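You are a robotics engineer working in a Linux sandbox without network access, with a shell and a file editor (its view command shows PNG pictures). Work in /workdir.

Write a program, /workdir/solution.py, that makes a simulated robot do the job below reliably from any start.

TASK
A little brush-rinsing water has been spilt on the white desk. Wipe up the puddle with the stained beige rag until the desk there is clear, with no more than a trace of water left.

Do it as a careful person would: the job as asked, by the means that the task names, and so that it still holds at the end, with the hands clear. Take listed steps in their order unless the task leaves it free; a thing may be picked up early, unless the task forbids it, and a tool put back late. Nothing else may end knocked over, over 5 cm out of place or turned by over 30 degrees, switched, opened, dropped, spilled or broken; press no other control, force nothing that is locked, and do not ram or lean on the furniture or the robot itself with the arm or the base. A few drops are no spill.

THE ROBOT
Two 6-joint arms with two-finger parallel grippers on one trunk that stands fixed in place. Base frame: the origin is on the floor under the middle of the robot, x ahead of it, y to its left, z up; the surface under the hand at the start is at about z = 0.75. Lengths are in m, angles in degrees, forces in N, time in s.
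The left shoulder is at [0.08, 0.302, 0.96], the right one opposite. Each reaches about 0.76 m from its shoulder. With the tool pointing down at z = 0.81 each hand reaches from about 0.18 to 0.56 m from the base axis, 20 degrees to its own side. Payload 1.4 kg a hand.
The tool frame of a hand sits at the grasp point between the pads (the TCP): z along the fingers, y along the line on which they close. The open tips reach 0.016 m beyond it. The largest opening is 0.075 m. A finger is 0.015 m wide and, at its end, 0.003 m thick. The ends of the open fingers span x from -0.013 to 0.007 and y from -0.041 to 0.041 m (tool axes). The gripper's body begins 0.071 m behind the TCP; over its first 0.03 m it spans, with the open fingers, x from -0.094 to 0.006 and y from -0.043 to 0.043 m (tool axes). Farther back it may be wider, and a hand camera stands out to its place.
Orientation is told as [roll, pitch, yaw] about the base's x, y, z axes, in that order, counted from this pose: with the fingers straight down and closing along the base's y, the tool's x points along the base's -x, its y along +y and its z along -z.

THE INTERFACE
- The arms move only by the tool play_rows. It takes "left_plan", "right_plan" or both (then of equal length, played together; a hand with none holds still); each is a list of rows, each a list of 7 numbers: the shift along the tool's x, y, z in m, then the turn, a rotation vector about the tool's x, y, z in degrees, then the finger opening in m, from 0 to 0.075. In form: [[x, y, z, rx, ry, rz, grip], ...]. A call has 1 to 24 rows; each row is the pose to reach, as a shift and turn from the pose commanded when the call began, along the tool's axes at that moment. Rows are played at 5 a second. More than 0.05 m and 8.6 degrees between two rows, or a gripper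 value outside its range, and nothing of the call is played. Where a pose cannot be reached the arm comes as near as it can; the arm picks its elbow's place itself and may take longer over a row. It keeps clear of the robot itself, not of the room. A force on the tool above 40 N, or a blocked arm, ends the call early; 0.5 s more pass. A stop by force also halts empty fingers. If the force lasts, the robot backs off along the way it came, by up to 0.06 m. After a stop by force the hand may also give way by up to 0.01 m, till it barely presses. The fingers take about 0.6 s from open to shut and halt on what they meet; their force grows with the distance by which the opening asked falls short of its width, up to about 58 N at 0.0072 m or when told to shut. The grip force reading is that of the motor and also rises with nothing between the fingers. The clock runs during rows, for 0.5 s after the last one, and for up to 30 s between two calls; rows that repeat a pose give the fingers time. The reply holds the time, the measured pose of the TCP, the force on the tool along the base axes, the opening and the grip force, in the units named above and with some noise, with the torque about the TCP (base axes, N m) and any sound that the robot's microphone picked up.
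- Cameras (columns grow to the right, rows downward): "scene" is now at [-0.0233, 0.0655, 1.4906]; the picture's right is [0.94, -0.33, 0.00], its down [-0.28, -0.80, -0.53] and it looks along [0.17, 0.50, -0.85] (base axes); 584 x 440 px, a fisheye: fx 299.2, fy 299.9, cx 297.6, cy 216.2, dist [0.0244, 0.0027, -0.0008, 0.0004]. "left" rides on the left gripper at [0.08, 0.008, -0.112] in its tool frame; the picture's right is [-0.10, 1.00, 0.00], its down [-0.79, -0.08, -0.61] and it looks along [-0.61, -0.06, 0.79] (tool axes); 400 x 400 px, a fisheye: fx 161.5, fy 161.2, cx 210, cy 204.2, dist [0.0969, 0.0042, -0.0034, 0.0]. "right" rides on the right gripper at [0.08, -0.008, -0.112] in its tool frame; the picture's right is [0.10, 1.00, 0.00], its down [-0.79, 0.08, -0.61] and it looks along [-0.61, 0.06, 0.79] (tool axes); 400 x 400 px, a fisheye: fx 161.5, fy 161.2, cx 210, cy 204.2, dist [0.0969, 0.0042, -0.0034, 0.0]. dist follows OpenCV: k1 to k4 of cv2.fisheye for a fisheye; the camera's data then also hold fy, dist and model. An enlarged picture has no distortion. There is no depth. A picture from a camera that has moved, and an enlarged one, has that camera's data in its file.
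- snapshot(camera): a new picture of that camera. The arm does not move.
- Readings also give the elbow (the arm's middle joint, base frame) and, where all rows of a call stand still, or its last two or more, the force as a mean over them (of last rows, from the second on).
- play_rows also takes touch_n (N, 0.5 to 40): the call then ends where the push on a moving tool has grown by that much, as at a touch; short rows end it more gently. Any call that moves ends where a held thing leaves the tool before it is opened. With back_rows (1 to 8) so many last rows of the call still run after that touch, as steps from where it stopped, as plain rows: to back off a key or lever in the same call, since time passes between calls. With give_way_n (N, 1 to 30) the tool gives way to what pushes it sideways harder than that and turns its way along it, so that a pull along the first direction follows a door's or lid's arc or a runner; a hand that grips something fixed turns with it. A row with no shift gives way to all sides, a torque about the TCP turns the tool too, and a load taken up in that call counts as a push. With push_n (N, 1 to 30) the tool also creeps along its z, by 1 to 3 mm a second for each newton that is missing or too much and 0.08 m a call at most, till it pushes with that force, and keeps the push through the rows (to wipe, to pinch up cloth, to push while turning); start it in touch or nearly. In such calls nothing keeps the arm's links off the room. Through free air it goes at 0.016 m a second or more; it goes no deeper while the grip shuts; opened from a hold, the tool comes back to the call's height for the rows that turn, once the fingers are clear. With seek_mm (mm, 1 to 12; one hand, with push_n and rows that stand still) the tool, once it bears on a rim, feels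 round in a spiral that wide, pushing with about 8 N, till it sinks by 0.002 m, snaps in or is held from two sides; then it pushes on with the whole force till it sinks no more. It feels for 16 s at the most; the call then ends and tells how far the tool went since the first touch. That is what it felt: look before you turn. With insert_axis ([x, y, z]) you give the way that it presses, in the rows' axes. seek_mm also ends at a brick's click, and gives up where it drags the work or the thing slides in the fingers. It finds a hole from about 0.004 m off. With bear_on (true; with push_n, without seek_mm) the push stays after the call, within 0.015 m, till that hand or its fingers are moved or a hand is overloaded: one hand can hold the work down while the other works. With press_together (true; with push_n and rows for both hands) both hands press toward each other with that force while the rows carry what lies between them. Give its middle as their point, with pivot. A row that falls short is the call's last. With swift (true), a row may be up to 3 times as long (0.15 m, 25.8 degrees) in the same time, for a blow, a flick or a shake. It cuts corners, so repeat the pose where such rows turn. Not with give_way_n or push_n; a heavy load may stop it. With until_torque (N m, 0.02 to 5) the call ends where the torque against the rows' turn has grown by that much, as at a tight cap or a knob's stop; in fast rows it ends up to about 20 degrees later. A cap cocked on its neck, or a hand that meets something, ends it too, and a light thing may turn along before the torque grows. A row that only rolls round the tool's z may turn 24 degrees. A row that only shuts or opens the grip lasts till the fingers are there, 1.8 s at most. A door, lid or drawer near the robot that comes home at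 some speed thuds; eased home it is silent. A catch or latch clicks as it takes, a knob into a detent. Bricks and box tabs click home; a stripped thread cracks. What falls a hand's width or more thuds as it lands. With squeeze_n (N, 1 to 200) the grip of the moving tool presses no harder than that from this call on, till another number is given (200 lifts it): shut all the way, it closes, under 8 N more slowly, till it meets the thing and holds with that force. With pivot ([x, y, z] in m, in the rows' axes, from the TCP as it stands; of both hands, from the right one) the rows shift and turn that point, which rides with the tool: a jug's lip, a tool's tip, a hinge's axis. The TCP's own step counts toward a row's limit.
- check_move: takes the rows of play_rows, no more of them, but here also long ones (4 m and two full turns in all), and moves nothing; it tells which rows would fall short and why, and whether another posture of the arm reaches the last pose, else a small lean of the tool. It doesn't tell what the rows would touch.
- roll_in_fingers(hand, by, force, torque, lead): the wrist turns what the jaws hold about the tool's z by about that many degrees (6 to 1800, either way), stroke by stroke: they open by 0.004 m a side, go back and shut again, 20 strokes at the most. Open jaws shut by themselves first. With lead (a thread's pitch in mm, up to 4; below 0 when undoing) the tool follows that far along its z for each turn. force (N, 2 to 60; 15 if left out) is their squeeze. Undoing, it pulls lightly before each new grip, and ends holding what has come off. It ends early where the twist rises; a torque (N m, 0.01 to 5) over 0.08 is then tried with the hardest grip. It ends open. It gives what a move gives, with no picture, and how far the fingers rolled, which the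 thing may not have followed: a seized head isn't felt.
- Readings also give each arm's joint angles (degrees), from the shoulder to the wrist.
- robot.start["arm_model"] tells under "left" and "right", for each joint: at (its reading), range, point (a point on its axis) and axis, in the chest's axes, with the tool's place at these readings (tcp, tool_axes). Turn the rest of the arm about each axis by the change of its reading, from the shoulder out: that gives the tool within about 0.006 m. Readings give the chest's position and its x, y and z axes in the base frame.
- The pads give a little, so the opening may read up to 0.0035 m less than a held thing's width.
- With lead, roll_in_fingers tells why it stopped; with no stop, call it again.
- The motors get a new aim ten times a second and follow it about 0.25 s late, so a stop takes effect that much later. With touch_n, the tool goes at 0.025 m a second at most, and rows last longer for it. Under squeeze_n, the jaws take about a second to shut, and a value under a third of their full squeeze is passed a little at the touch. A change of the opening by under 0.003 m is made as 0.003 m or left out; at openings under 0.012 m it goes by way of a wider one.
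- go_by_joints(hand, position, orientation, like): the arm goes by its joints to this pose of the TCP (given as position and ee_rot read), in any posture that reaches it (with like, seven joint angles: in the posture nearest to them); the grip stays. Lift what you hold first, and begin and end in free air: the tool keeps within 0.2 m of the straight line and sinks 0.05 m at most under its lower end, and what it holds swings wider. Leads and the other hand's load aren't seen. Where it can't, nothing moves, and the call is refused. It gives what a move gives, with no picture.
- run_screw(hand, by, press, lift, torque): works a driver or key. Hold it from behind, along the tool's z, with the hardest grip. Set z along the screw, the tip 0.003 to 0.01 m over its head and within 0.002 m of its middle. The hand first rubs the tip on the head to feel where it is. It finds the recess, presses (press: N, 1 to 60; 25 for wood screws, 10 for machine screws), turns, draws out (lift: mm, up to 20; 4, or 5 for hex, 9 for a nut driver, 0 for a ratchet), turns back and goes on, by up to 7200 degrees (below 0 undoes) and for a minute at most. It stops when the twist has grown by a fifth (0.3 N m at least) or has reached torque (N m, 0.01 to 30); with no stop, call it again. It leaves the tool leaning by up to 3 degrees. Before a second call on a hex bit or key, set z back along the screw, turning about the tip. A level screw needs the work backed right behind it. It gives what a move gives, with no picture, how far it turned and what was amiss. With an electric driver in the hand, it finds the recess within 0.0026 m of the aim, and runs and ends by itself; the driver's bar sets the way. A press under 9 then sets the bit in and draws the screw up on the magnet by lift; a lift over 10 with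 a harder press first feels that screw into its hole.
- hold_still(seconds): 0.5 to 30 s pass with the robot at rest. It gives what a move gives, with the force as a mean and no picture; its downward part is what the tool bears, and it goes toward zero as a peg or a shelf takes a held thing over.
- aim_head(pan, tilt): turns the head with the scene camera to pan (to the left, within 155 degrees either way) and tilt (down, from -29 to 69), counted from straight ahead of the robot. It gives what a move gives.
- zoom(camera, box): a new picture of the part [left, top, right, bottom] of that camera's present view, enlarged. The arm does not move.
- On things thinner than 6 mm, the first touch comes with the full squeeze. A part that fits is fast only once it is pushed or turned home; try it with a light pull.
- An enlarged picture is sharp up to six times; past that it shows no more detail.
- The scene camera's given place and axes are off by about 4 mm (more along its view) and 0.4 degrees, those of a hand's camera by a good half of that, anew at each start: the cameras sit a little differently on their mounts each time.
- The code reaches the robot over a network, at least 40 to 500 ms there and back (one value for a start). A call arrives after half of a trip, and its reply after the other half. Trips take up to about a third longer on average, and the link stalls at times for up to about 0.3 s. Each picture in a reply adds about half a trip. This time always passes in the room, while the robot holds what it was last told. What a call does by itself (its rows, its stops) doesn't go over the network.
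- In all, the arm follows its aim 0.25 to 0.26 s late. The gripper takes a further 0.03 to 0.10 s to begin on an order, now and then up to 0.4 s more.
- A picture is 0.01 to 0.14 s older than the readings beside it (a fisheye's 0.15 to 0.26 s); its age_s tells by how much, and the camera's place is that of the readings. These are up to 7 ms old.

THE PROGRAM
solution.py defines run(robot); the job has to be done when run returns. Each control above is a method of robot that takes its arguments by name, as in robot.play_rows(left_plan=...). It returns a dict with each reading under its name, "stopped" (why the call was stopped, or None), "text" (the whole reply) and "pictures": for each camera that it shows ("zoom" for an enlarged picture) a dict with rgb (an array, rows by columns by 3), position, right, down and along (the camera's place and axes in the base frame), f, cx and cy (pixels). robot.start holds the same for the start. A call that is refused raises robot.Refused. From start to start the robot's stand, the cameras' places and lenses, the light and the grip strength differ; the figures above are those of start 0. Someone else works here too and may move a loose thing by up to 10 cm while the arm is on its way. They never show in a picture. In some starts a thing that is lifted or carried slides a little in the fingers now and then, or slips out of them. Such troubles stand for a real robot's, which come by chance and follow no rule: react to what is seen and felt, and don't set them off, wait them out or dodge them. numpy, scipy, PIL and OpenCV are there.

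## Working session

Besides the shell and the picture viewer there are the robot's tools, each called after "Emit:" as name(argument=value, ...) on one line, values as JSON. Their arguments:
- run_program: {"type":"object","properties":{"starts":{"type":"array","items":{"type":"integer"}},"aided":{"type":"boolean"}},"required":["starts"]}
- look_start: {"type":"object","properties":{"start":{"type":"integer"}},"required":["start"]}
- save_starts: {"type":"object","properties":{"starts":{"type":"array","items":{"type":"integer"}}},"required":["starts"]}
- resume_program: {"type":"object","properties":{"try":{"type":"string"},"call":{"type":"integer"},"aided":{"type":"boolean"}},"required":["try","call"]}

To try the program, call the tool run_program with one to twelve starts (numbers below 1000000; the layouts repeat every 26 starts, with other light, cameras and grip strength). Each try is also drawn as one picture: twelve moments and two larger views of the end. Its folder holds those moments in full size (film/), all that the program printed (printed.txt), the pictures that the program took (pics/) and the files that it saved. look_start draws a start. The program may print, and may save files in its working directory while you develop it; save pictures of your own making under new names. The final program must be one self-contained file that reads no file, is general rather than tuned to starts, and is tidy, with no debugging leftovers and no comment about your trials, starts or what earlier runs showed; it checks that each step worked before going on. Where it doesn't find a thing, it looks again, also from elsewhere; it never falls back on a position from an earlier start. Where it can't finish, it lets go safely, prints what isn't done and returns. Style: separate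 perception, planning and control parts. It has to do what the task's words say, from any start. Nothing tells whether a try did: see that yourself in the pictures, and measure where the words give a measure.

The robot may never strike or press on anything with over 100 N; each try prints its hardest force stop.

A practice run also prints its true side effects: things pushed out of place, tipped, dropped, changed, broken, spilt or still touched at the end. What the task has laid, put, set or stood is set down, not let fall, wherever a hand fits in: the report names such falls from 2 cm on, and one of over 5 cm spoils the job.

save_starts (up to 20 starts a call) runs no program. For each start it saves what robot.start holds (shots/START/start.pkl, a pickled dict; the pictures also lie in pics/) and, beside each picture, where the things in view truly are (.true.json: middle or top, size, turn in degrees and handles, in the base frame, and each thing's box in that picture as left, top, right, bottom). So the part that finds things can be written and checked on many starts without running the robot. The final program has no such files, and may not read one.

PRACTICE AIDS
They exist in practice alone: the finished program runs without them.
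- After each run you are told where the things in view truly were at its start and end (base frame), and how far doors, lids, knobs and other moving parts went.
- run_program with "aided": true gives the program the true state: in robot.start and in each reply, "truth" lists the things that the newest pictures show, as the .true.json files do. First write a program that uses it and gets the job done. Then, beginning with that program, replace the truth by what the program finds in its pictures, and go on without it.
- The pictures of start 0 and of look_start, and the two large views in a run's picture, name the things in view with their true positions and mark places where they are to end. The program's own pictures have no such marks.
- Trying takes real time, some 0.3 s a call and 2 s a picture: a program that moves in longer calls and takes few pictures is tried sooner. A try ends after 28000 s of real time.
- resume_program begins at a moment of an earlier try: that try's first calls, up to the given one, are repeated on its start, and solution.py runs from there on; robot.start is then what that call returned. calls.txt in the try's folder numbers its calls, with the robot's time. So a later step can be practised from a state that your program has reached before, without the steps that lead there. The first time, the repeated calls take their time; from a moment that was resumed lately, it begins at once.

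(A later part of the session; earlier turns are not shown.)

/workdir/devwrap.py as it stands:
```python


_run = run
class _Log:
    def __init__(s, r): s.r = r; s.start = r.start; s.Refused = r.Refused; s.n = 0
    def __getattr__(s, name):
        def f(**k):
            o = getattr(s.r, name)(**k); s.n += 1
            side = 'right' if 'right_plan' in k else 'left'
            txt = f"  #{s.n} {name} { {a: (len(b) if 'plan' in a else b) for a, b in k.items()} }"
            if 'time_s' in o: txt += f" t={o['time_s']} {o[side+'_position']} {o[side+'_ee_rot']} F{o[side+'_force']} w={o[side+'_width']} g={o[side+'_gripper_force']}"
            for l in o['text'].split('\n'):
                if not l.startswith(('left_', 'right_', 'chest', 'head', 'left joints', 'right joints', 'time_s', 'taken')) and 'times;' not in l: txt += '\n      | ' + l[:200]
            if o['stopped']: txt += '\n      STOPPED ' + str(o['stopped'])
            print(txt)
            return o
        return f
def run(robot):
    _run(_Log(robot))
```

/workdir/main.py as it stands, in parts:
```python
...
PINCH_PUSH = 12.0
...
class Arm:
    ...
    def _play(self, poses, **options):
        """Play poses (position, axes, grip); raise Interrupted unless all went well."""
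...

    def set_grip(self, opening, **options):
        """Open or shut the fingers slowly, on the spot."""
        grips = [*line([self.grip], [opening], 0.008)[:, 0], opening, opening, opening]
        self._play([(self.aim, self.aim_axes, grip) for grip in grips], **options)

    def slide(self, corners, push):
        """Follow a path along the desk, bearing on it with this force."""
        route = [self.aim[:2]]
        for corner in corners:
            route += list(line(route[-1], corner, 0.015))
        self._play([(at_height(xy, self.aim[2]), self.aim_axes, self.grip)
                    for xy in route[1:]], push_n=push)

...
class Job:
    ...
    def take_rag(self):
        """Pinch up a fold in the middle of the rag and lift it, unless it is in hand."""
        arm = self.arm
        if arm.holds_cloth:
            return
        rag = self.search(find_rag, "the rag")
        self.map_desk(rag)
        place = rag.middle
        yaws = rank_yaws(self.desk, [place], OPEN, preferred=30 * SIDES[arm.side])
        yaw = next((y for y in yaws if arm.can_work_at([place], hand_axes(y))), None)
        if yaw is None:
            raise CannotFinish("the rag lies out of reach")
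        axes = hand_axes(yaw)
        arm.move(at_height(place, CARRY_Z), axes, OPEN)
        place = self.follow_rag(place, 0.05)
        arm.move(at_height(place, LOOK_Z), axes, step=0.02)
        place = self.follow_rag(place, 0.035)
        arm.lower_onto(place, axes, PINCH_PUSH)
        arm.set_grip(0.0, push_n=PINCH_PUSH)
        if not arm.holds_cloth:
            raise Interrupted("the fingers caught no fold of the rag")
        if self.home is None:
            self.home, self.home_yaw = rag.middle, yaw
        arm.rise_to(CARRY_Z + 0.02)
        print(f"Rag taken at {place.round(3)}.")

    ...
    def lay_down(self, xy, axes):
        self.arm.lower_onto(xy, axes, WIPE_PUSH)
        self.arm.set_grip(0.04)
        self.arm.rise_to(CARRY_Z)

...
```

View /workdir/view/a.png

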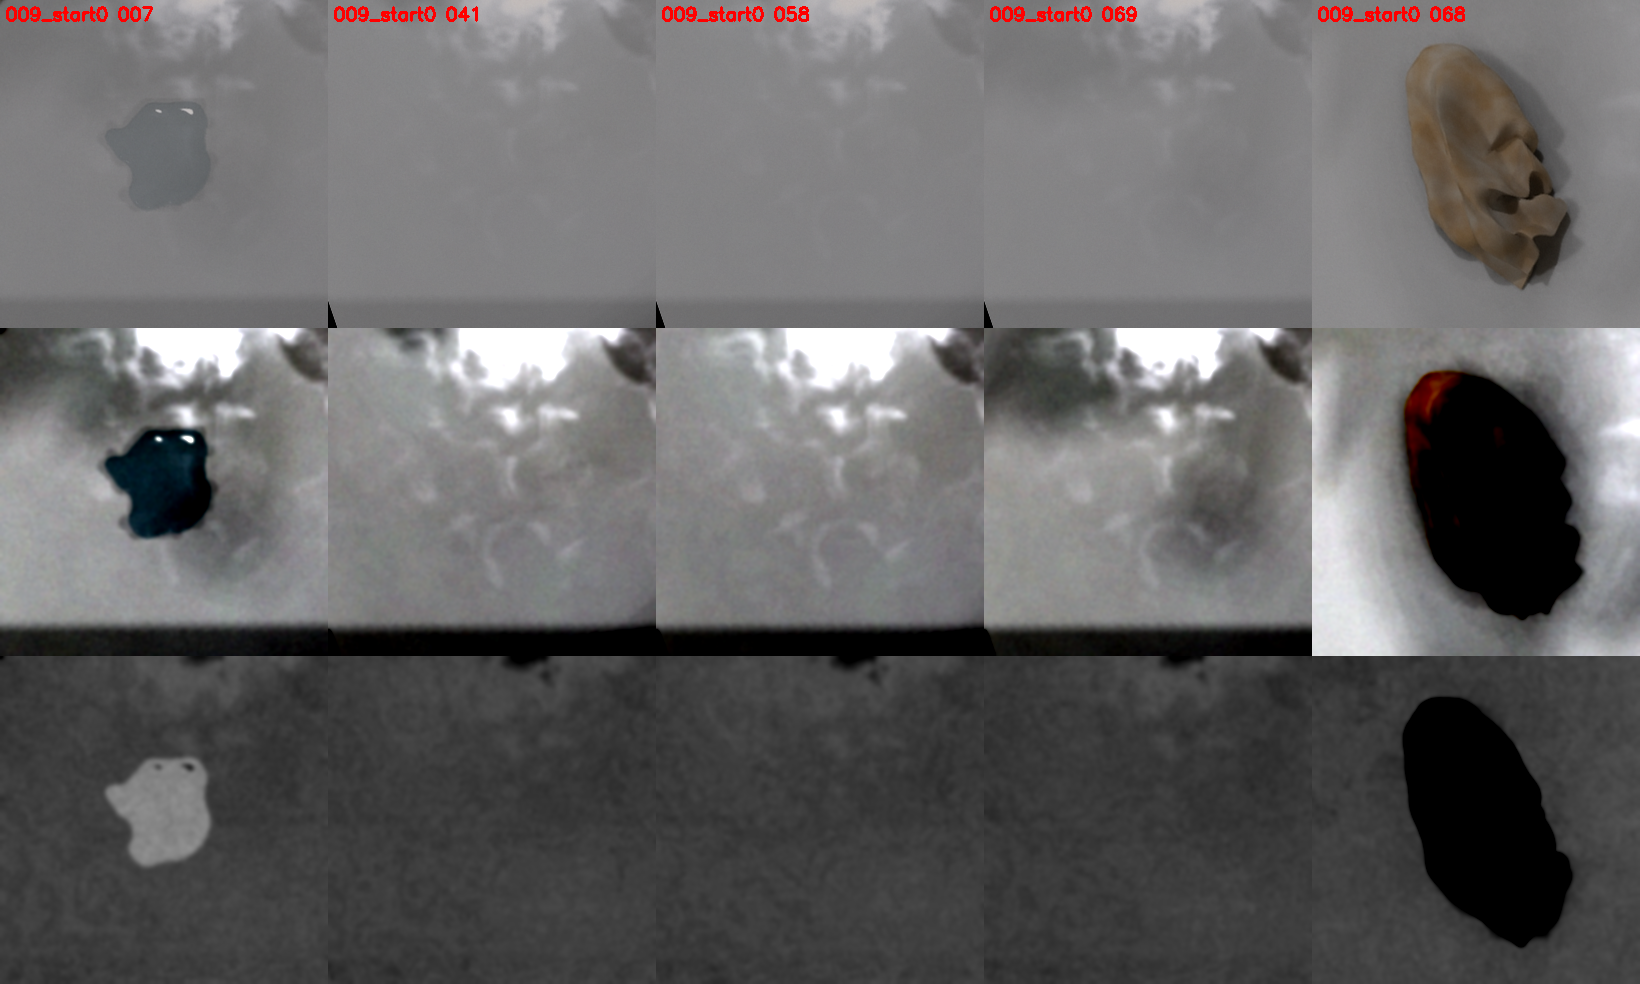

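```bash
cd /workdir && for r in 004 005; do echo == $r; sed -n '/^def run/,$p' runs/${r}_start1/solution.py; cat runs/${r}_start1/printed.txt | cut -c1-220 | head -30; done
```

```text
== 004
def run(robot):
    b=B(robot)
    b.go('right',[0.27,-0.25,0.99],[0,0,0])
    b.go('left',[0.28,0.42,0.97],[0,0,0])
    b.call('aim_head',pan=20,tilt=66)
    b.look([0.259,0.075,0.75],45)
    b.look([0.32,0.16,0.75],80)
    Y=30
    b.go('left',[0.355,0.235,0.90],[0,0,Y])
    b.go('left',[0.355,0.235,0.80],[0,0,Y],g=0.06)
    b.call('snapshot',camera='left')
    b.look([0.32,0.16,0.75],80)
    b.go('left',[0.355,0.235,0.775],[0,0,Y],g=0.06,step=0.01)
    b.call('play_rows',left_plan=[[0,0,0,0,0,0,0.06]]*8,push_n=4)
    b.call('snapshot',camera='left')
    b.call('play_rows',left_plan=[[0,0,0,0,0,0,g] for g in [0.05,0.04,0.03,0.02,0.01,0,0,0]],push_n=4)
    b.call('snapshot',camera='left')
    b.look([0.32,0.16,0.75],80)
    b.go('left',[0.355,0.235,0.88],[0,0,Y],g=0.0,step=0.02)
    b.call('snapshot',camera='left')
    b.look([0.32,0.16,0.75],80)
    b.go('left',[0.259,0.075,0.88],[0,0,Y],g=0.0,step=0.02)
    b.go('left',[0.259,0.075,0.785],[0,0,Y],g=0.0,step=0.02)
    b.call('play_rows',left_plan=[[0,0,0,0,0,0,0.0]]*10,push_n=5)
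    b.call('snapshot',camera='left')
    b.look([0.32,0.16,0.75],80)
    b.go('left',[0.259,0.075,0.88],[0,0,Y],g=0.0,step=0.02)
    b.go('left',[0.355,0.235,0.88],[0,0,Y],g=0.0,step=0.02)
    b.call('snapshot',camera='left')
    b.look([0.259,0.075,0.75],45)
# 1 play_rows {}
    time_s: 2.3
    left_position: [0.2845, 0.3811, 0.9101]
    left_ee_rot: [0.7, -0.1, -0.5]
    left_force: [0.0, 0.2, 0.5]
    left_torque: [-0.01, 0.02, -0.01]
    left_width: 0.075
    left_gripper_force: 0.0
    left_joint angles: [-16.4, 3.8, 0.0, 116.8, 59.1, 90.6, -16.9]
# 2 play_rows {}
    time_s: 3.8
    left_position: [0.278, 0.4197, 0.9678]
    left_ee_rot: [-0.1, 0.4, 0.0]
    left_force: [-1.6, -2.1, -3.1]
    left_torque: [0.06, -0.02, 0.09]
    left_width: 0.075
    left_gripper_force: 0.1
    left_joint angles: [-24.5, 3.9, 0.0, 103.4, 73.1, 90.1, -24.5]
# 3 aim_head {'pan': 20, 'tilt': 66}
    time_s: 5.4
    left_position: [0.2781, 0.4197, 0.9678]
    left_ee_rot: [-0.1, 0.4, 0.0]
    left_force: [-1.9, -0.5, -1.3]
    left_torque: [0.06, 0.03, -0.01]
    left_width: 0.075
    left_gripper_force: 0.0
    left_joint angles: [-24.5, 3.9, 0.0, 103.4, 73.1, 90.1, -24.5]
# 4 snapshot {'camera': 'scene'}
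    taken
    truth {'name': 'stained rag', 'centre': [0.359, 0.234, 0.757], 'corners': [[0.352, 0.149, 0.751], [0.423, 0.179, 0.753], [0.352, 0.312, 0.755], [0.266, 0.263, 0.751]], 'top_z': 0.776, 'own_corners': [[0.423, 0.179, 0
== 005
def run(robot):
    b=B(robot)
    Y=30
    b.go('left',[0.355,0.235,0.775],[0,0,Y],g=0.06,step=0.01)
    for F in [10]:
        b.call('play_rows',left_plan=[[0,0,0,0,0,0,0.06]]*10,push_n=F)
        b.call('snapshot',camera='left')
        b.call('play_rows',left_plan=[[0,0,0,0,0,0,g] for g in [0.055,0.05,0.045,0.04,0.035]],push_n=F)
        b.call('snapshot',camera='left')
        b.call('play_rows',left_plan=[[0,0,0,0,0,0,g] for g in [0.03,0.025,0.02,0.015]],push_n=F)
        b.call('snapshot',camera='left')
        b.call('play_rows',left_plan=[[0,0,0,0,0,0,g] for g in [0.0,0,0]],push_n=F)
        b.call('snapshot',camera='left')
        b.go('left',[0.355,0.235,0.88],[0,0,Y],g=0.0,step=0.02)
        b.call('snapshot',camera='left')
        b.look([0.32,0.16,0.75],80)
# 1 play_rows {}
    time_s: 12.1
    left_position: [0.3542, 0.2351, 0.7752]
    left_ee_rot: [0.4, 0.3, 30.1]
    left_force: [-0.8, 1.3, 2.4]
    left_torque: [-0.01, 0.05, -0.04]
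    left_width: 0.0601
    left_gripper_force: 0.1
    left_joint angles: [7.4, 30.4, 0.0, 116.6, 33.5, 90.2, 37.5]
# 2 play_rows {'push_n': 10}
    time_s: 14.9
    left_position: [0.3541, 0.2349, 0.7676]
    left_ee_rot: [0.3, 0.3, 30.1]
    left_force: [-2.9, 1.8, 12.0]
    left_mean force: [-2.4, 1.09, 9.26]
    left_torque: [-0.1, -0.18, 0.05]
    left_width: 0.0598
    left_gripper_force: 0.1
    left_joint angles: [7.4, 31.4, 0.0, 117.1, 32.0, 90.1, 37.5]
# 3 snapshot {'camera': 'left'}
    taken
    truth {'name': 'stained rag', 'centre': [0.358, 0.235, 0.754], 'corners': [[0.338, 0.144, 0.752], [0.436, 0.189, 0.764], [0.351, 0.312, 0.755], [0.261, 0.268, 0.751]], 'top_z': 0.773, 'own_corners': [[0.436, 0.189, 0
# 4 play_rows {'push_n': 10}
    time_s: 17.5
    left_position: [0.3578, 0.2306, 0.7662]
    left_ee_rot: [-1.2, 0.4, 29.9]
    left_force: [-3.1, 0.3, 12.0]
    left_mean force: [-1.76, 1.07, 11.86]
    left_torque: [-0.13, -0.11, 0.02]
    left_width: 0.0339
```

```bash
cd /workdir && python - <<'E'
s=open('main.py').read()
old=s[s.index('    def set_grip(self'):s.index('    def slide(self')]
new='''    def pinch(self, push):
        """Shut the fingers slowly while they bear on the desk, so that they gather a fold."""
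        grips = [*np.arange(self.grip - 0.008, 0.018, -0.008), *[0.0] * 5]
        self._play([(self.aim, self.aim_axes, grip) for grip in grips], push_n=push)

    def open(self, opening):
        self._play([(self.aim, self.aim_axes, opening)] * 3)

'''
s=s.replace(old,new)
s=s.replace("arm.set_grip(0.0, push_n=PINCH_PUSH)","arm.pinch(PINCH_PUSH)").replace("self.arm.set_grip(","self.arm.open(")
open('main.py','w').write(s)
E
cat main.py devwrap.py > solution.py
cat > summ.py <<'E'
import sys,glob
for r in sys.argv[1:]:
    for d in sorted(glob.glob(f'runs/{r}*')):
        print('==',d)
        L=open(d+'/printed.txt').read().split('\n')
        for i,l in enumerate(L):
            if not l.strip(): continue
            if (not l.startswith('  #') and 'every row is in' not in l) or "'push_n': 12" in l or "'push_n': 1" not in l and 'push_n' in l: print(l[:220])
E
```

```text
(no output)
```

Emit:
run_program(starts=[1,2,3,4,5,6,7,8])

```text
start 1: the program ran to its end; ended at 114 s after 53 calls; force stops 0; side effects: none; picture: runs/010_start1/film.png
truly, at the start (base frame, m): stained rag middle [0.359, 0.234, 0.757], its own corners [[0.423, 0.179, 0.753], [0.352, 0.149, 0.751], [0.266, 0.263, 0.751], [0.362, 0.272, 0.751]], 71% lying open; yellow jar cap middle [0.384, 0.396, 0.789], turned -90.0 degrees; yellow paint jar middle [0.384, 0.396, 0.771], turned -90.0 degrees; black jar cap middle [0.386, 0.472, 0.789], turned -90.0 degrees; black paint jar middle [0.386, 0.472, 0.771], turned -90.0 degrees; red jar cap middle [0.447, 0.416, 0.789], turned -90.0 degrees; rinsing cup middle [0.396, -0.013, 0.793], turned 180.0 degrees; red paint jar middle [0.447, 0.416, 0.771], turned -90.0 degrees; yellow paint brush middle [0.384, -0.169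, 0.837], turned -178.0 degrees; red paint brush middle [0.385, -0.182, 0.838], turned 179.0 degrees; wax dauber middle [0.392, -0.092, 0.785], turned 180.0 degrees; green jar cap middle [0.51, 0.428, 0.789], turned -90.0 degrees; green paint jar middle [0.51, 0.428, 0.771], turned -90.0 degrees; brush pot middle [0.405, -0.175, 0.8], turned 180.0 degrees; white paint jar middle [0.574, 0.362, 0.771], turned -90.0 degrees; open wax tin middle [0.49, -0.145, 0.76], turned 180.0 degrees
truly, at the end (base frame, m): stained rag middle [0.355, 0.256, 0.76], its own corners [[0.412, 0.269, 0.751], [0.328, 0.227, 0.75], [0.341, 0.259, 0.754], [0.395, 0.316, 0.751]], 29% lying open; yellow jar cap middle [0.384, 0.396, 0.789], turned -90.0 degrees; black jar cap middle [0.386, 0.472, 0.789], turned -90.0 degrees; yellow paint jar middle [0.384, 0.396, 0.771], turned -90.0 degrees; black paint jar middle [0.386, 0.472, 0.771], turned -90.0 degrees; red jar cap middle [0.447, 0.416, 0.789], turned -90.0 degrees; red paint brush middle [0.385, -0.182, 0.838], turned 179.0 degrees; red paint jar middle [0.447, 0.416, 0.771], turned -90.0 degrees; kitchen scale tare button middle [0.404, -0.555, 0.769], slid to -0.0 (shut 0.0, open 0.002); green jar cap middle [0.51, 0.428, 0.789], turned -90.0 degrees; brush pot middle [0.405, -0.175, 0.8], turned 180.0 degrees; green paint jar middle [0.51, 0.428, 0.771], turned -90.0 degrees; kitchen scale middle [0.49, -0.5, 0.759], turned -90.0 degrees; brown sneaker middle [0.529, -0.285, 0.801], turned -176.0 degrees; white paint jar middle [0.574, 0.362, 0.771], turned -90.0 degrees; mixing cup middle [0.585, 0.438, 0.773], turned 180.0 degrees
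truly, parts that move: kitchen scale tare button slides from 0 (shut) to 2 (open) mm: -0 at the start, -0 to -0 on the way, -0 at the end; right desk drawer slides from 0 (shut) to 220 (open) mm: 0 at the start, 0 to 0 on the way, 0 at the end
.7, 45.2] F[0.5, -0.1, -2.2] w=0.0026 g=14.0
  #31 play_rows {'left_plan': 9} t=65.6 [0.3607, 0.2453, 0.8983] [-1.0, 7.4, 45.2] F[-6.0, -0.9, -2.2] w=0.0026 g=14.1
  #32 zoom {'camera': 'scene', 'box': [257, 203, 342, 283]}
Wipe 1: no water to be seen.
  #33 snapshot {'camera': 'scene'}
  #34 check_move {'left_plan': 19}
      | every row is in reach
  #35 play_rows {'left_plan': 7} t=69.4 [0.2583, 0.0854, 0.8883] [0.3, 7.7, 44.5] F[1.9, 0.5, -1.5] w=0.0026 g=13.6
  #36 play_rows {'left_plan': 8} t=71.8 [0.2606, 0.0771, 0.7814] [-0.8, 7.6, 44.8] F[-0.3, 0.4, 3.0] w=0.0026 g=15.1
  #37 play_rows {'left_plan': 8, 'push_n': 1.0} t=74.3 [0.2619, 0.0755, 0.7792] [-1.4, 7.6, 44.7] F[-0.4, 0.8, 4.4] w=0.0029 g=14.5
  #38 play_rows {'left_plan': 24, 'push_n': 1.0} t=80.0 [0.2686, 0.1154, 0.7723] [-3.7, 7.8, 45.3] F[6.4, 3.7, 9.9] w=0.0026 g=14.1
  #39 play_rows {'left_plan': 24, 'push_n': 1.0} t=85.6 [0.2205, 0.0446, 0.7743] [0.6, 8.5, 45.1] F[-3.6, 4.2, 5.7] w=0.0026 g=13.8
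  #40 play_rows {'left_plan': 24, 'push_n': 1.0} t=91.3 [0.2629, 0.0685, 0.7736] [-2.1, 9.9, 44.8] F[3.2, -5.2, 2.9] w=0.0026 g=14.0
  #41 play_rows {'left_plan': 13, 'push_n': 1.0} t=94.7 [0.2723, 0.0293, 0.7737] [0.2, 9.0, 45.0] F[-4.1, 4.4, 4.3] w=0.0026 g=14.1
  #42 play_rows {'left_plan': 7} t=97.0 [0.2751, 0.0288, 0.8832] [0.9, 8.8, 45.2] F[0.2, 0.6, -3.8] w=0.0029 g=13.9
  #43 play_rows {'left_plan': 9} t=99.6 [0.3606, 0.2458, 0.897] [-1.3, 7.3, 44.9] F[1.2, -0.1, -0.1] w=0.0029 g=13.9
  #44 zoom {'camera': 'scene', 'box': [257, 203, 342, 283]}
Wipe 2: no water to be seen.
  #45 play_rows {'left_plan': 3} t=101.5 [0.3562, 0.2468, 0.8906] [-0.2, 8.1, 30.8] F[-6.5, 0.2, -1.2] w=0.0029 g=14.1
  #46 play_rows {'left_plan': 8} t=104.0 [0.3601, 0.2455, 0.781] [0.0, 7.6, 29.8] F[-1.6, 0.2, 3.1] w=0.0029 g=14.2
  #47 play_rows {'left_plan': 8, 'push_n': 1.0} t=106.4 [0.3591, 0.245, 0.7744] [0.0, 7.6, 29.7] F[-0.6, 0.4, 2.1] w=0.0029 g=14.4
  #48 play_rows {'left_plan': 3} t=108.0 [0.359, 0.2451, 0.7744] [0.0, 7.6, 29.5] F[-0.5, -0.2, 1.3] w=0.0398 g=0.1
  #49 play_rows {'left_plan': 6} t=110.1 [0.3543, 0.2451, 0.8807] [0.8, 8.8, 29.6] F[0.4, 0.6, -2.4] w=0.0398 g=0.0
  #50 play_rows {'left_plan': 6} t=112.1 [0.2708, 0.3989, 0.9792] [-0.1, 0.0, -0.1] F[0.4, -1.2, -1.1] w=0.0398 g=0.1
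  #51 snapshot {'camera': 'scene'}
  #52 zoom {'camera': 'scene', 'box': [200, 152, 285, 230]}
  #53 zoom {'camera': 'scene', 'box': [257, 203, 342, 283]}
Done: the desk is clear and the rag lies back in its place.

start 2: the program ran to its end; ended at 118 s after 53 calls; force stops 0; side effects: none; picture: runs/010_start2/film.png
truly, at the start (base frame, m): stained rag middle [0.359, 0.284, 0.757], its own corners [[0.423, 0.229, 0.753], [0.352, 0.199, 0.751], [0.266, 0.313, 0.751], [0.362, 0.322, 0.751]], 71% lying open; rinsing cup middle [0.396, 0.037, 0.793], turned 180.0 degrees; wax dauber middle [0.392, -0.042, 0.785], turned 180.0 degrees; yellow jar cap middle [0.384, 0.446, 0.789], turned -90.0 degrees; yellow paint brush middle [0.384, -0.119, 0.837], turned -178.0 degrees; red paint brush middle [0.385, -0.132, 0.838], turned 179.0 degrees; yellow paint jar middle [0.384, 0.446, 0.771], turned -90.0 degrees; brush pot middle [0.405, -0.125, 0.8], turned 180.0 degrees; black jar cap middle [0.386, 0.522, 0.789], turned -90.0 degrees; red jar cap middle [0.447, 0.466, 0.789], turned -90.0 degrees; black paint jar middle [0.386, 0.522, 0.771], turned -90.0 degrees; red paint jar middle [0.447, 0.466, 0.771], turned -90.0 degrees; open wax tin middle [0.49, -0.095, 0.76], turned 180.0 degrees; green jar cap middle [0.51, 0.478, 0.789], turned -90.0 degrees; green paint jar middle [0.51, 0.478, 0.771], turned -90.0 degrees; grey insole middle [0.582, 0.023, 0.752], turned 3.0 degrees
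truly, at the end (base frame, m): stained rag middle [0.345, 0.318, 0.763], its own corners [[0.391, 0.318, 0.753], [0.313, 0.302, 0.759], [0.292, 0.33, 0.75], [0.395, 0.335, 0.763]], 24% lying open; yellow jar cap middle [0.384, 0.446, 0.789], turned -90.0 degrees; yellow paint jar middle [0.384, 0.446, 0.771], turned -90.0 degrees; black jar cap middle [0.386, 0.522, 0.789], turned -90.0 degrees; red jar cap middle [0.447, 0.466, 0.789], turned -90.0 degrees; black paint jar middle [0.386, 0.522, 0.771], turned -90.0 degrees; red paint jar middle [0.447, 0.466, 0.771], turned -90.0 degrees; green jar cap middle [0.51, 0.478, 0.789], turned -90.0 degrees; kitchen scale middle [0.49, -0.45, 0.759], turned -90.0 degrees; red paint brush middle [0.385, -0.132, 0.838], turned 179.0 degrees; green paint jar middle [0.51, 0.478, 0.771], turned -90.0 degrees; yellow paint brush middle [0.384, -0.119, 0.837], turned -178.0 degrees; brush pot middle [0.405, -0.125, 0.8], turned 180.0 degrees; brown sneaker middle [0.529, -0.235, 0.801], turned -176.0 degrees; white paint jar middle [0.574, 0.412, 0.771], turned -90.0 degrees; white shoelace middle [0.495, -0.605, 0.752]
truly, parts that move: kitchen scale tare button slides from 0 (shut) to 2 (open) mm: -0 at the start, -0 to -0 on the way, -0 at the end
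.6, 45.0] F[1.3, -0.5, -2.5] w=0.0017 g=52.9
  #31 play_rows {'left_plan': 9} t=68.1 [0.3501, 0.288, 0.8956] [-0.9, 7.6, 45.2] F[-7.0, -2.2, -2.0] w=0.0017 g=53.3
  #32 zoom {'camera': 'scene', 'box': [240, 201, 324, 281]}
Wipe 1: no water to be seen.
  #33 snapshot {'camera': 'scene'}
  #34 check_move {'left_plan': 19}
      | every row is in reach
  #35 play_rows {'left_plan': 7} t=72.2 [0.2511, 0.1297, 0.8869] [0.6, 7.5, 44.7] F[2.5, 0.1, 1.0] w=0.0017 g=53.5
  #36 play_rows {'left_plan': 8} t=74.7 [0.2508, 0.1228, 0.7836] [-0.7, 8.0, 44.9] F[1.9, 0.6, -0.4] w=0.0017 g=53.3
  #37 play_rows {'left_plan': 8, 'push_n': 1.0} t=77.2 [0.2498, 0.1226, 0.7791] [-0.8, 8.0, 44.8] F[-0.4, 0.1, 1.9] w=0.0017 g=52.9
  #38 play_rows {'left_plan': 24, 'push_n': 1.0} t=82.9 [0.2596, 0.1631, 0.7673] [-3.2, 8.0, 45.5] F[3.1, 4.1, 8.2] w=0.0017 g=52.6
  #39 play_rows {'left_plan': 24, 'push_n': 1.0} t=88.6 [0.2151, 0.0862, 0.7678] [-0.5, 9.0, 45.0] F[-2.0, 3.3, 3.1] w=0.0017 g=52.8
  #40 play_rows {'left_plan': 24, 'push_n': 1.0} t=94.2 [0.2571, 0.1137, 0.767] [-2.6, 9.7, 44.8] F[0.7, -4.0, 4.0] w=0.0017 g=52.7
  #41 play_rows {'left_plan': 13, 'push_n': 1.0} t=97.8 [0.2661, 0.0726, 0.768] [-0.6, 9.1, 45.0] F[-3.4, 3.4, 3.8] w=0.0017 g=53.4
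  #42 play_rows {'left_plan': 7} t=100.1 [0.2651, 0.0743, 0.8852] [0.4, 9.0, 45.2] F[-0.5, 0.5, -4.1] w=0.0017 g=53.0
  #43 play_rows {'left_plan': 9} t=102.8 [0.3509, 0.2853, 0.8979] [-1.1, 7.5, 44.7] F[-0.1, 0.7, 0.0] w=0.0017 g=52.7
  #44 zoom {'camera': 'scene', 'box': [240, 201, 324, 281]}
Wipe 2: no water to be seen.
  #45 play_rows {'left_plan': 3} t=105.1 [0.3487, 0.2908, 0.8897] [0.0, 7.8, 30.6] F[-1.0, 0.5, 1.2] w=0.0017 g=53.3
  #46 play_rows {'left_plan': 8} t=107.6 [0.3503, 0.2901, 0.7805] [0.0, 7.7, 29.9] F[-1.5, 0.1, 1.8] w=0.0017 g=52.8
  #47 play_rows {'left_plan': 8, 'push_n': 1.0} t=110.1 [0.3489, 0.2895, 0.7738] [0.1, 7.7, 29.9] F[-0.6, 0.3, 3.3] w=0.0017 g=52.7
  #48 play_rows {'left_plan': 3} t=111.8 [0.3487, 0.2895, 0.7738] [0.1, 7.8, 29.8] F[-1.3, 0.3, 1.5] w=0.0398 g=0.0
  #49 play_rows {'left_plan': 6} t=114.0 [0.3434, 0.2883, 0.882] [0.7, 9.0, 29.8] F[0.4, 0.3, -2.0] w=0.0398 g=0.2
  #50 play_rows {'left_plan': 5} t=115.9 [0.2718, 0.4004, 0.9804] [0.1, 0.0, -0.3] F[-1.5, -1.1, -3.9] w=0.0398 g=0.1
  #51 snapshot {'camera': 'scene'}
  #52 zoom {'camera': 'scene', 'box': [183, 154, 265, 232]}
  #53 zoom {'camera': 'scene', 'box': [240, 201, 324, 281]}
Done: the desk is clear and the rag lies back in its place.

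start 3: the program ran to its end; ended at 107 s after 53 calls; force stops 0; side effects: none; picture: runs/010_start3/film.png
truly, at the start (base frame, m): stained rag middle [0.409, 0.284, 0.757], its own corners [[0.473, 0.229, 0.753], [0.402, 0.199, 0.751], [0.316, 0.313, 0.751], [0.412, 0.322, 0.751]], 71% lying open; yellow paint brush middle [0.434, -0.119, 0.837], turned -178.0 degrees; red paint brush middle [0.435, -0.132, 0.838], turned 179.0 degrees; rinsing cup middle [0.446, 0.037, 0.793], turned 180.0 degrees; wax dauber middle [0.442, -0.042, 0.785], turned 180.0 degrees; yellow jar cap middle [0.434, 0.446, 0.789], turned -90.0 degrees; yellow paint jar middle [0.434, 0.446, 0.771], turned -90.0 degrees; brush pot middle [0.455, -0.125, 0.8], turned 180.0 degrees; black jar cap middle [0.436, 0.522, 0.789], turned -90.0 degrees; black paint jar middle [0.436, 0.522, 0.771], turned -90.0 degrees; red jar cap middle [0.497, 0.466, 0.789], turned -90.0 degrees; red paint jar middle [0.497, 0.466, 0.771], turned -90.0 degrees; open wax tin middle [0.54, -0.095, 0.76], turned 180.0 degrees; green jar cap middle [0.56, 0.478, 0.789], turned -90.0 degrees; green paint jar middle [0.56, 0.478, 0.771], turned -90.0 degrees; white paint jar middle [0.624, 0.412, 0.771], turned -90.0 degrees
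truly, at the end (base frame, m): stained rag middle [0.413, 0.293, 0.759], its own corners [[0.473, 0.299, 0.751], [0.39, 0.246, 0.751], [0.352, 0.276, 0.75], [0.466, 0.319, 0.752]], 35% lying open; yellow jar cap middle [0.434, 0.446, 0.789], turned -90.0 degrees; yellow paint jar middle [0.434, 0.446, 0.771], turned -90.0 degrees; black jar cap middle [0.436, 0.522, 0.789], turned -90.0 degrees; black paint jar middle [0.436, 0.522, 0.771], turned -90.0 degrees; red jar cap middle [0.497, 0.466, 0.789], turned -90.0 degrees; red paint jar middle [0.497, 0.466, 0.771], turned -90.0 degrees; red paint brush middle [0.435, -0.132, 0.838], turned 179.0 degrees; yellow paint brush middle [0.434, -0.119, 0.837], turned -178.0 degrees; kitchen scale middle [0.54, -0.45, 0.759], turned -90.0 degrees; green jar cap middle [0.56, 0.478, 0.789], turned -90.0 degrees; green paint jar middle [0.56, 0.478, 0.771], turned -90.0 degrees; brush pot middle [0.455, -0.125, 0.8], turned 180.0 degrees; brown sneaker middle [0.579, -0.235, 0.801], turned -176.0 degrees; white paint jar middle [0.624, 0.412, 0.771], turned -90.0 degrees; white shoelace middle [0.545, -0.605, 0.752]
truly, parts that move: kitchen scale tare button slides from 0 (shut) to 2 (open) mm: -0 at the start, -0 to -0 on the way, -0 at the end; right desk drawer slides from 0 (shut) to 220 (open) mm: 0 at the start, 0 to 0 on the way, 0 at the end
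46, 0.0706, 0.8847] [0.6, 8.4, 60.2] F[0.3, 0.1, -1.9] w=0.002 g=7.8
  #31 play_rows {'left_plan': 9} t=61.5 [0.402, 0.2875, 0.8972] [-1.1, 7.7, 60.1] F[-8.0, -3.0, -1.1] w=0.002 g=7.8
  #32 zoom {'camera': 'scene', 'box': [248, 184, 329, 260]}
Wipe 1: no water to be seen.
  #33 snapshot {'camera': 'scene'}
  #34 check_move {'left_plan': 19}
      | every row is in reach
  #35 play_rows {'left_plan': 7} t=64.6 [0.3082, 0.1288, 0.8865] [0.5, 7.6, 59.7] F[4.8, -0.4, -0.9] w=0.002 g=8.2
  #36 play_rows {'left_plan': 8} t=66.9 [0.3103, 0.1229, 0.7836] [-1.0, 7.7, 60.0] F[1.1, 0.7, 1.8] w=0.002 g=8.0
  #37 play_rows {'left_plan': 8, 'push_n': 1.0} t=69.3 [0.3098, 0.1224, 0.7772] [-1.0, 7.7, 60.1] F[-0.1, 1.8, 2.0] w=0.002 g=8.3
  #38 play_rows {'left_plan': 24, 'push_n': 1.0} t=74.8 [0.3227, 0.1574, 0.7679] [-4.7, 9.1, 60.2] F[1.9, 3.8, 8.0] w=0.002 g=7.9
  #39 play_rows {'left_plan': 24, 'push_n': 1.0} t=80.3 [0.2757, 0.0841, 0.7693] [-0.9, 8.5, 60.0] F[-1.5, 3.4, 4.0] w=0.002 g=8.3
  #40 play_rows {'left_plan': 24, 'push_n': 1.0} t=86.1 [0.3149, 0.1107, 0.7691] [-2.1, 10.3, 59.5] F[3.8, -4.4, 0.8] w=0.002 g=7.6
  #41 play_rows {'left_plan': 13, 'push_n': 1.0} t=89.4 [0.3259, 0.0705, 0.7694] [-0.8, 8.7, 59.9] F[-2.0, 2.4, 3.2] w=0.002 g=7.5
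  #42 play_rows {'left_plan': 7} t=91.5 [0.3259, 0.0707, 0.8842] [0.3, 8.8, 60.0] F[1.5, 0.7, -2.6] w=0.002 g=8.7
  #43 play_rows {'left_plan': 9} t=94.0 [0.3999, 0.2874, 0.8996] [-1.1, 7.5, 60.1] F[-6.5, -1.8, -1.2] w=0.002 g=8.6
  #44 zoom {'camera': 'scene', 'box': [248, 184, 329, 260]}
Wipe 2: no water to be seen.
  #45 play_rows {'left_plan': 5} t=96.1 [0.406, 0.2882, 0.8902] [-0.1, 7.9, 30.4] F[-6.9, -0.4, -1.1] w=0.002 g=8.0
  #46 play_rows {'left_plan': 8} t=98.4 [0.4067, 0.2873, 0.7805] [0.0, 7.6, 30.1] F[0.0, 0.2, 2.0] w=0.002 g=8.0
  #47 play_rows {'left_plan': 8, 'push_n': 1.0} t=100.8 [0.4047, 0.2863, 0.7725] [0.2, 8.0, 30.0] F[-3.9, 0.1, 2.9] w=0.002 g=7.9
  #48 play_rows {'left_plan': 3} t=102.3 [0.4043, 0.2867, 0.7712] [0.1, 8.0, 29.7] F[-0.9, -0.6, 1.5] w=0.0399 g=0.1
  #49 play_rows {'left_plan': 6} t=104.3 [0.4021, 0.2862, 0.88] [0.7, 9.2, 29.8] F[-0.6, 0.6, -2.1] w=0.0403 g=0.1
  #50 play_rows {'left_plan': 6} t=106.2 [0.2727, 0.401, 0.9833] [0.4, -1.0, -0.3] F[1.4, -0.4, -0.5] w=0.0403 g=0.1
  #51 snapshot {'camera': 'scene'}
  #52 zoom {'camera': 'scene', 'box': [201, 139, 283, 212]}
  #53 zoom {'camera': 'scene', 'box': [248, 184, 329, 260]}
Done: the desk is clear and the rag lies back in its place.

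start 4: the program ran to its end; ended at 223 s after 100 calls; force stops 0; side effects: none; picture: runs/010_start4/film.png
truly, at the start (base frame, m): stained rag middle [0.359, 0.234, 0.757], its own corners [[0.423, 0.179, 0.753], [0.352, 0.149, 0.751], [0.266, 0.263, 0.751], [0.362, 0.272, 0.751]], 71% lying open; rinsing cup middle [0.396, -0.013, 0.793], turned 180.0 degrees; yellow jar cap middle [0.384, 0.396, 0.789], turned -90.0 degrees; wax dauber middle [0.392, -0.092, 0.785], turned 180.0 degrees; yellow paint jar middle [0.384, 0.396, 0.771], turned -90.0 degrees; yellow paint brush middle [0.384, -0.169, 0.837], turned -178.0 degrees; black jar cap middle [0.386, 0.472, 0.789], turned -90.0 degrees; red paint brush middle [0.385, -0.182, 0.838], turned 179.0 degrees; red jar cap middle [0.447, 0.416, 0.789], turned -90.0 degrees; black paint jar middle [0.386, 0.472, 0.771], turned -90.0 degrees; red paint jar middle [0.447, 0.416, 0.771], turned -90.0 degrees; brush pot middle [0.405, -0.175, 0.8], turned 180.0 degrees; green jar cap middle [0.51, 0.428, 0.789], turned -90.0 degrees; green paint jar middle [0.51, 0.428, 0.771], turned -90.0 degrees; open wax tin middle [0.49, -0.145, 0.76], turned 180.0 degrees; white paint jar middle [0.574, 0.362, 0.771], turned -90.0 degrees
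truly, at the end (base frame, m): stained rag middle [0.354, 0.241, 0.76], its own corners [[0.388, 0.213, 0.76], [0.349, 0.218, 0.751], [0.323, 0.248, 0.762], [0.389, 0.262, 0.752]], 31% lying open; yellow jar cap middle [0.384, 0.396, 0.789], turned -90.0 degrees; black jar cap middle [0.386, 0.472, 0.789], turned -90.0 degrees; yellow paint jar middle [0.384, 0.396, 0.771], turned -90.0 degrees; black paint jar middle [0.386, 0.472, 0.771], turned -90.0 degrees; red jar cap middle [0.447, 0.416, 0.789], turned -90.0 degrees; red paint brush middle [0.385, -0.182, 0.838], turned 179.0 degrees; red paint jar middle [0.447, 0.416, 0.771], turned -90.0 degrees; yellow paint brush middle [0.384, -0.169, 0.837], turned -178.0 degrees; kitchen scale tare button middle [0.404, -0.555, 0.769], slid to -0.0 (shut 0.0, open 0.002); green jar cap middle [0.51, 0.428, 0.789], turned -90.0 degrees; brush pot middle [0.405, -0.175, 0.8], turned 180.0 degrees; green paint jar middle [0.51, 0.428, 0.771], turned -90.0 degrees; kitchen scale middle [0.49, -0.5, 0.759], turned -90.0 degrees; brown sneaker middle [0.529, -0.285, 0.801], turned -176.0 degrees; white paint jar middle [0.574, 0.362, 0.771], turned -90.0 degrees
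truly, parts that move: kitchen scale tare button slides from 0 (shut) to 2 (open) mm: -0 at the start, -0 to -0 on the way, -0 at the end
8.8, 29.9] F[-2.2, 0.8, -3.3] w=0.002 g=58.0
  #78 play_rows {'left_plan': 5} t=174.3 [0.3517, 0.2396, 0.8965] [-0.7, 7.0, 30.3] F[-4.9, 0.1, -0.4] w=0.002 g=58.7
  #79 zoom {'camera': 'scene', 'box': [258, 205, 343, 285]}
Wipe 3: no water to be seen.
  #80 snapshot {'camera': 'scene'}
  #81 check_move {'left_plan': 19}
      | every row is in reach
  #82 play_rows {'left_plan': 7} t=178.3 [0.2545, 0.0789, 0.8884] [0.5, 8.0, 44.4] F[4.4, -2.1, 1.1] w=0.002 g=58.4
  #83 play_rows {'left_plan': 8} t=180.7 [0.2542, 0.0747, 0.7823] [-0.8, 7.9, 45.0] F[1.2, -0.1, 2.4] w=0.002 g=57.8
  #84 play_rows {'left_plan': 8, 'push_n': 1.0} t=183.2 [0.2545, 0.0735, 0.7761] [-0.9, 7.9, 45.1] F[0.3, 0.1, 0.9] w=0.002 g=57.9
  #85 play_rows {'left_plan': 24, 'push_n': 1.0} t=188.8 [0.2674, 0.1087, 0.7726] [-4.4, 8.3, 45.6] F[2.4, 3.7, 8.3] w=0.002 g=58.5
  #86 play_rows {'left_plan': 24, 'push_n': 1.0} t=194.5 [0.2193, 0.0367, 0.7744] [-0.3, 8.9, 45.1] F[-1.5, 3.9, 4.2] w=0.002 g=57.7
  #87 play_rows {'left_plan': 24, 'push_n': 1.0} t=200.2 [0.2612, 0.0635, 0.7735] [-2.6, 9.6, 44.9] F[2.6, -3.8, 1.2] w=0.002 g=58.0
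  #88 play_rows {'left_plan': 13, 'push_n': 1.0} t=203.6 [0.27, 0.0243, 0.7746] [-0.4, 8.9, 45.1] F[-2.8, 3.7, 3.0] w=0.002 g=57.9
  #89 play_rows {'left_plan': 7} t=205.9 [0.2707, 0.0249, 0.884] [0.7, 8.7, 45.3] F[1.1, -0.9, -2.8] w=0.002 g=58.2
  #90 play_rows {'left_plan': 9} t=208.5 [0.3504, 0.2374, 0.8962] [-1.1, 7.7, 45.1] F[-4.7, -1.4, -1.7] w=0.002 g=57.9
  #91 zoom {'camera': 'scene', 'box': [258, 205, 343, 285]}
Wipe 4: no water to be seen.
  #92 play_rows {'left_plan': 3} t=210.6 [0.3488, 0.2406, 0.8907] [-0.1, 8.0, 30.5] F[-6.5, 0.3, -2.0] w=0.002 g=58.0
  #93 play_rows {'left_plan': 8} t=213.1 [0.3533, 0.2385, 0.7808] [-0.4, 7.6, 29.9] F[1.9, 0.9, 2.3] w=0.002 g=58.1
  #94 play_rows {'left_plan': 8, 'push_n': 1.0} t=215.5 [0.3525, 0.238, 0.7753] [-0.5, 7.5, 29.7] F[-0.2, 1.3, 3.5] w=0.002 g=58.2
  #95 play_rows {'left_plan': 3} t=217.2 [0.3523, 0.2385, 0.775] [-0.1, 7.3, 29.6] F[0.2, 0.8, 1.9] w=0.0401 g=0.0
  #96 play_rows {'left_plan': 6} t=219.2 [0.347, 0.2373, 0.8799] [0.8, 8.6, 29.5] F[0.4, -0.1, -3.2] w=0.0401 g=0.0
  #97 play_rows {'left_plan': 6} t=221.3 [0.2709, 0.3998, 0.9804] [-0.1, -0.1, 0.2] F[-0.4, -1.5, -1.7] w=0.0401 g=0.0
  #98 snapshot {'camera': 'scene'}
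  #99 zoom {'camera': 'scene', 'box': [207, 155, 293, 234]}
  #100 zoom {'camera': 'scene', 'box': [258, 205, 343, 285]}
Done: the desk is clear and the rag lies back in its place.

start 5: the program ran to its end; ended at 102 s after 53 calls; force stops 0; side effects: none; picture: runs/010_start5/film.png
truly, at the start (base frame, m): stained rag middle [0.359, 0.284, 0.757], its own corners [[0.423, 0.229, 0.753], [0.352, 0.199, 0.751], [0.266, 0.313, 0.751], [0.362, 0.322, 0.751]], 71% lying open; rinsing cup middle [0.396, 0.037, 0.793], turned 180.0 degrees; wax dauber middle [0.392, -0.042, 0.785], turned 180.0 degrees; yellow paint brush middle [0.384, -0.119, 0.837], turned -178.0 degrees; red paint brush middle [0.385, -0.132, 0.838], turned 179.0 degrees; brush pot middle [0.405, -0.125, 0.8], turned 180.0 degrees; yellow jar cap middle [0.384, 0.446, 0.789], turned -90.0 degrees; open wax tin middle [0.49, -0.095, 0.76], turned 180.0 degrees; yellow paint jar middle [0.384, 0.446, 0.771], turned -90.0 degrees; black jar cap middle [0.386, 0.522, 0.789], turned -90.0 degrees; red jar cap middle [0.447, 0.466, 0.789], turned -90.0 degrees; black paint jar middle [0.386, 0.522, 0.771], turned -90.0 degrees; red paint jar middle [0.447, 0.466, 0.771], turned -90.0 degrees; grey insole middle [0.582, 0.023, 0.752], turned 3.0 degrees; green jar cap middle [0.51, 0.478, 0.789], turned -90.0 degrees; green paint jar middle [0.51, 0.478, 0.771], turned -90.0 degrees
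truly, at the end (base frame, m): stained rag middle [0.367, 0.283, 0.762], its own corners [[0.395, 0.309, 0.753], [0.35, 0.246, 0.75], [0.31, 0.27, 0.751], [0.407, 0.322, 0.751]], 29% lying open; yellow jar cap middle [0.384, 0.446, 0.789], turned -90.0 degrees; yellow paint jar middle [0.384, 0.446, 0.771], turned -90.0 degrees; black jar cap middle [0.386, 0.522, 0.789], turned -90.0 degrees; red jar cap middle [0.447, 0.466, 0.789], turned -90.0 degrees; black paint jar middle [0.386, 0.522, 0.771], turned -90.0 degrees; red paint jar middle [0.447, 0.466, 0.771], turned -90.0 degrees; green jar cap middle [0.51, 0.478, 0.789], turned -90.0 degrees; red paint brush middle [0.385, -0.132, 0.838], turned 179.0 degrees; kitchen scale middle [0.49, -0.45, 0.759], turned -90.0 degrees; green paint jar middle [0.51, 0.478, 0.771], turned -90.0 degrees; yellow paint brush middle [0.384, -0.119, 0.837], turned -178.0 degrees; brush pot middle [0.405, -0.125, 0.8], turned 180.0 degrees; brown sneaker middle [0.529, -0.235, 0.801], turned -176.0 degrees; white paint jar middle [0.574, 0.412, 0.771], turned -90.0 degrees; white shoelace middle [0.495, -0.605, 0.752]
truly, parts that move: kitchen scale tare button slides from 0 (shut) to 2 (open) mm: -0 at the start, -0 to -0 on the way, -0 at the end
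0646, 0.8855] [0.2, 8.6, 45.3] F[-1.3, 2.5, -2.6] w=0.0026 g=7.5
  #31 play_rows {'left_plan': 9} t=59.1 [0.3545, 0.2786, 0.8984] [-1.0, 7.3, 45.1] F[-5.0, -1.1, -0.2] w=0.0026 g=7.2
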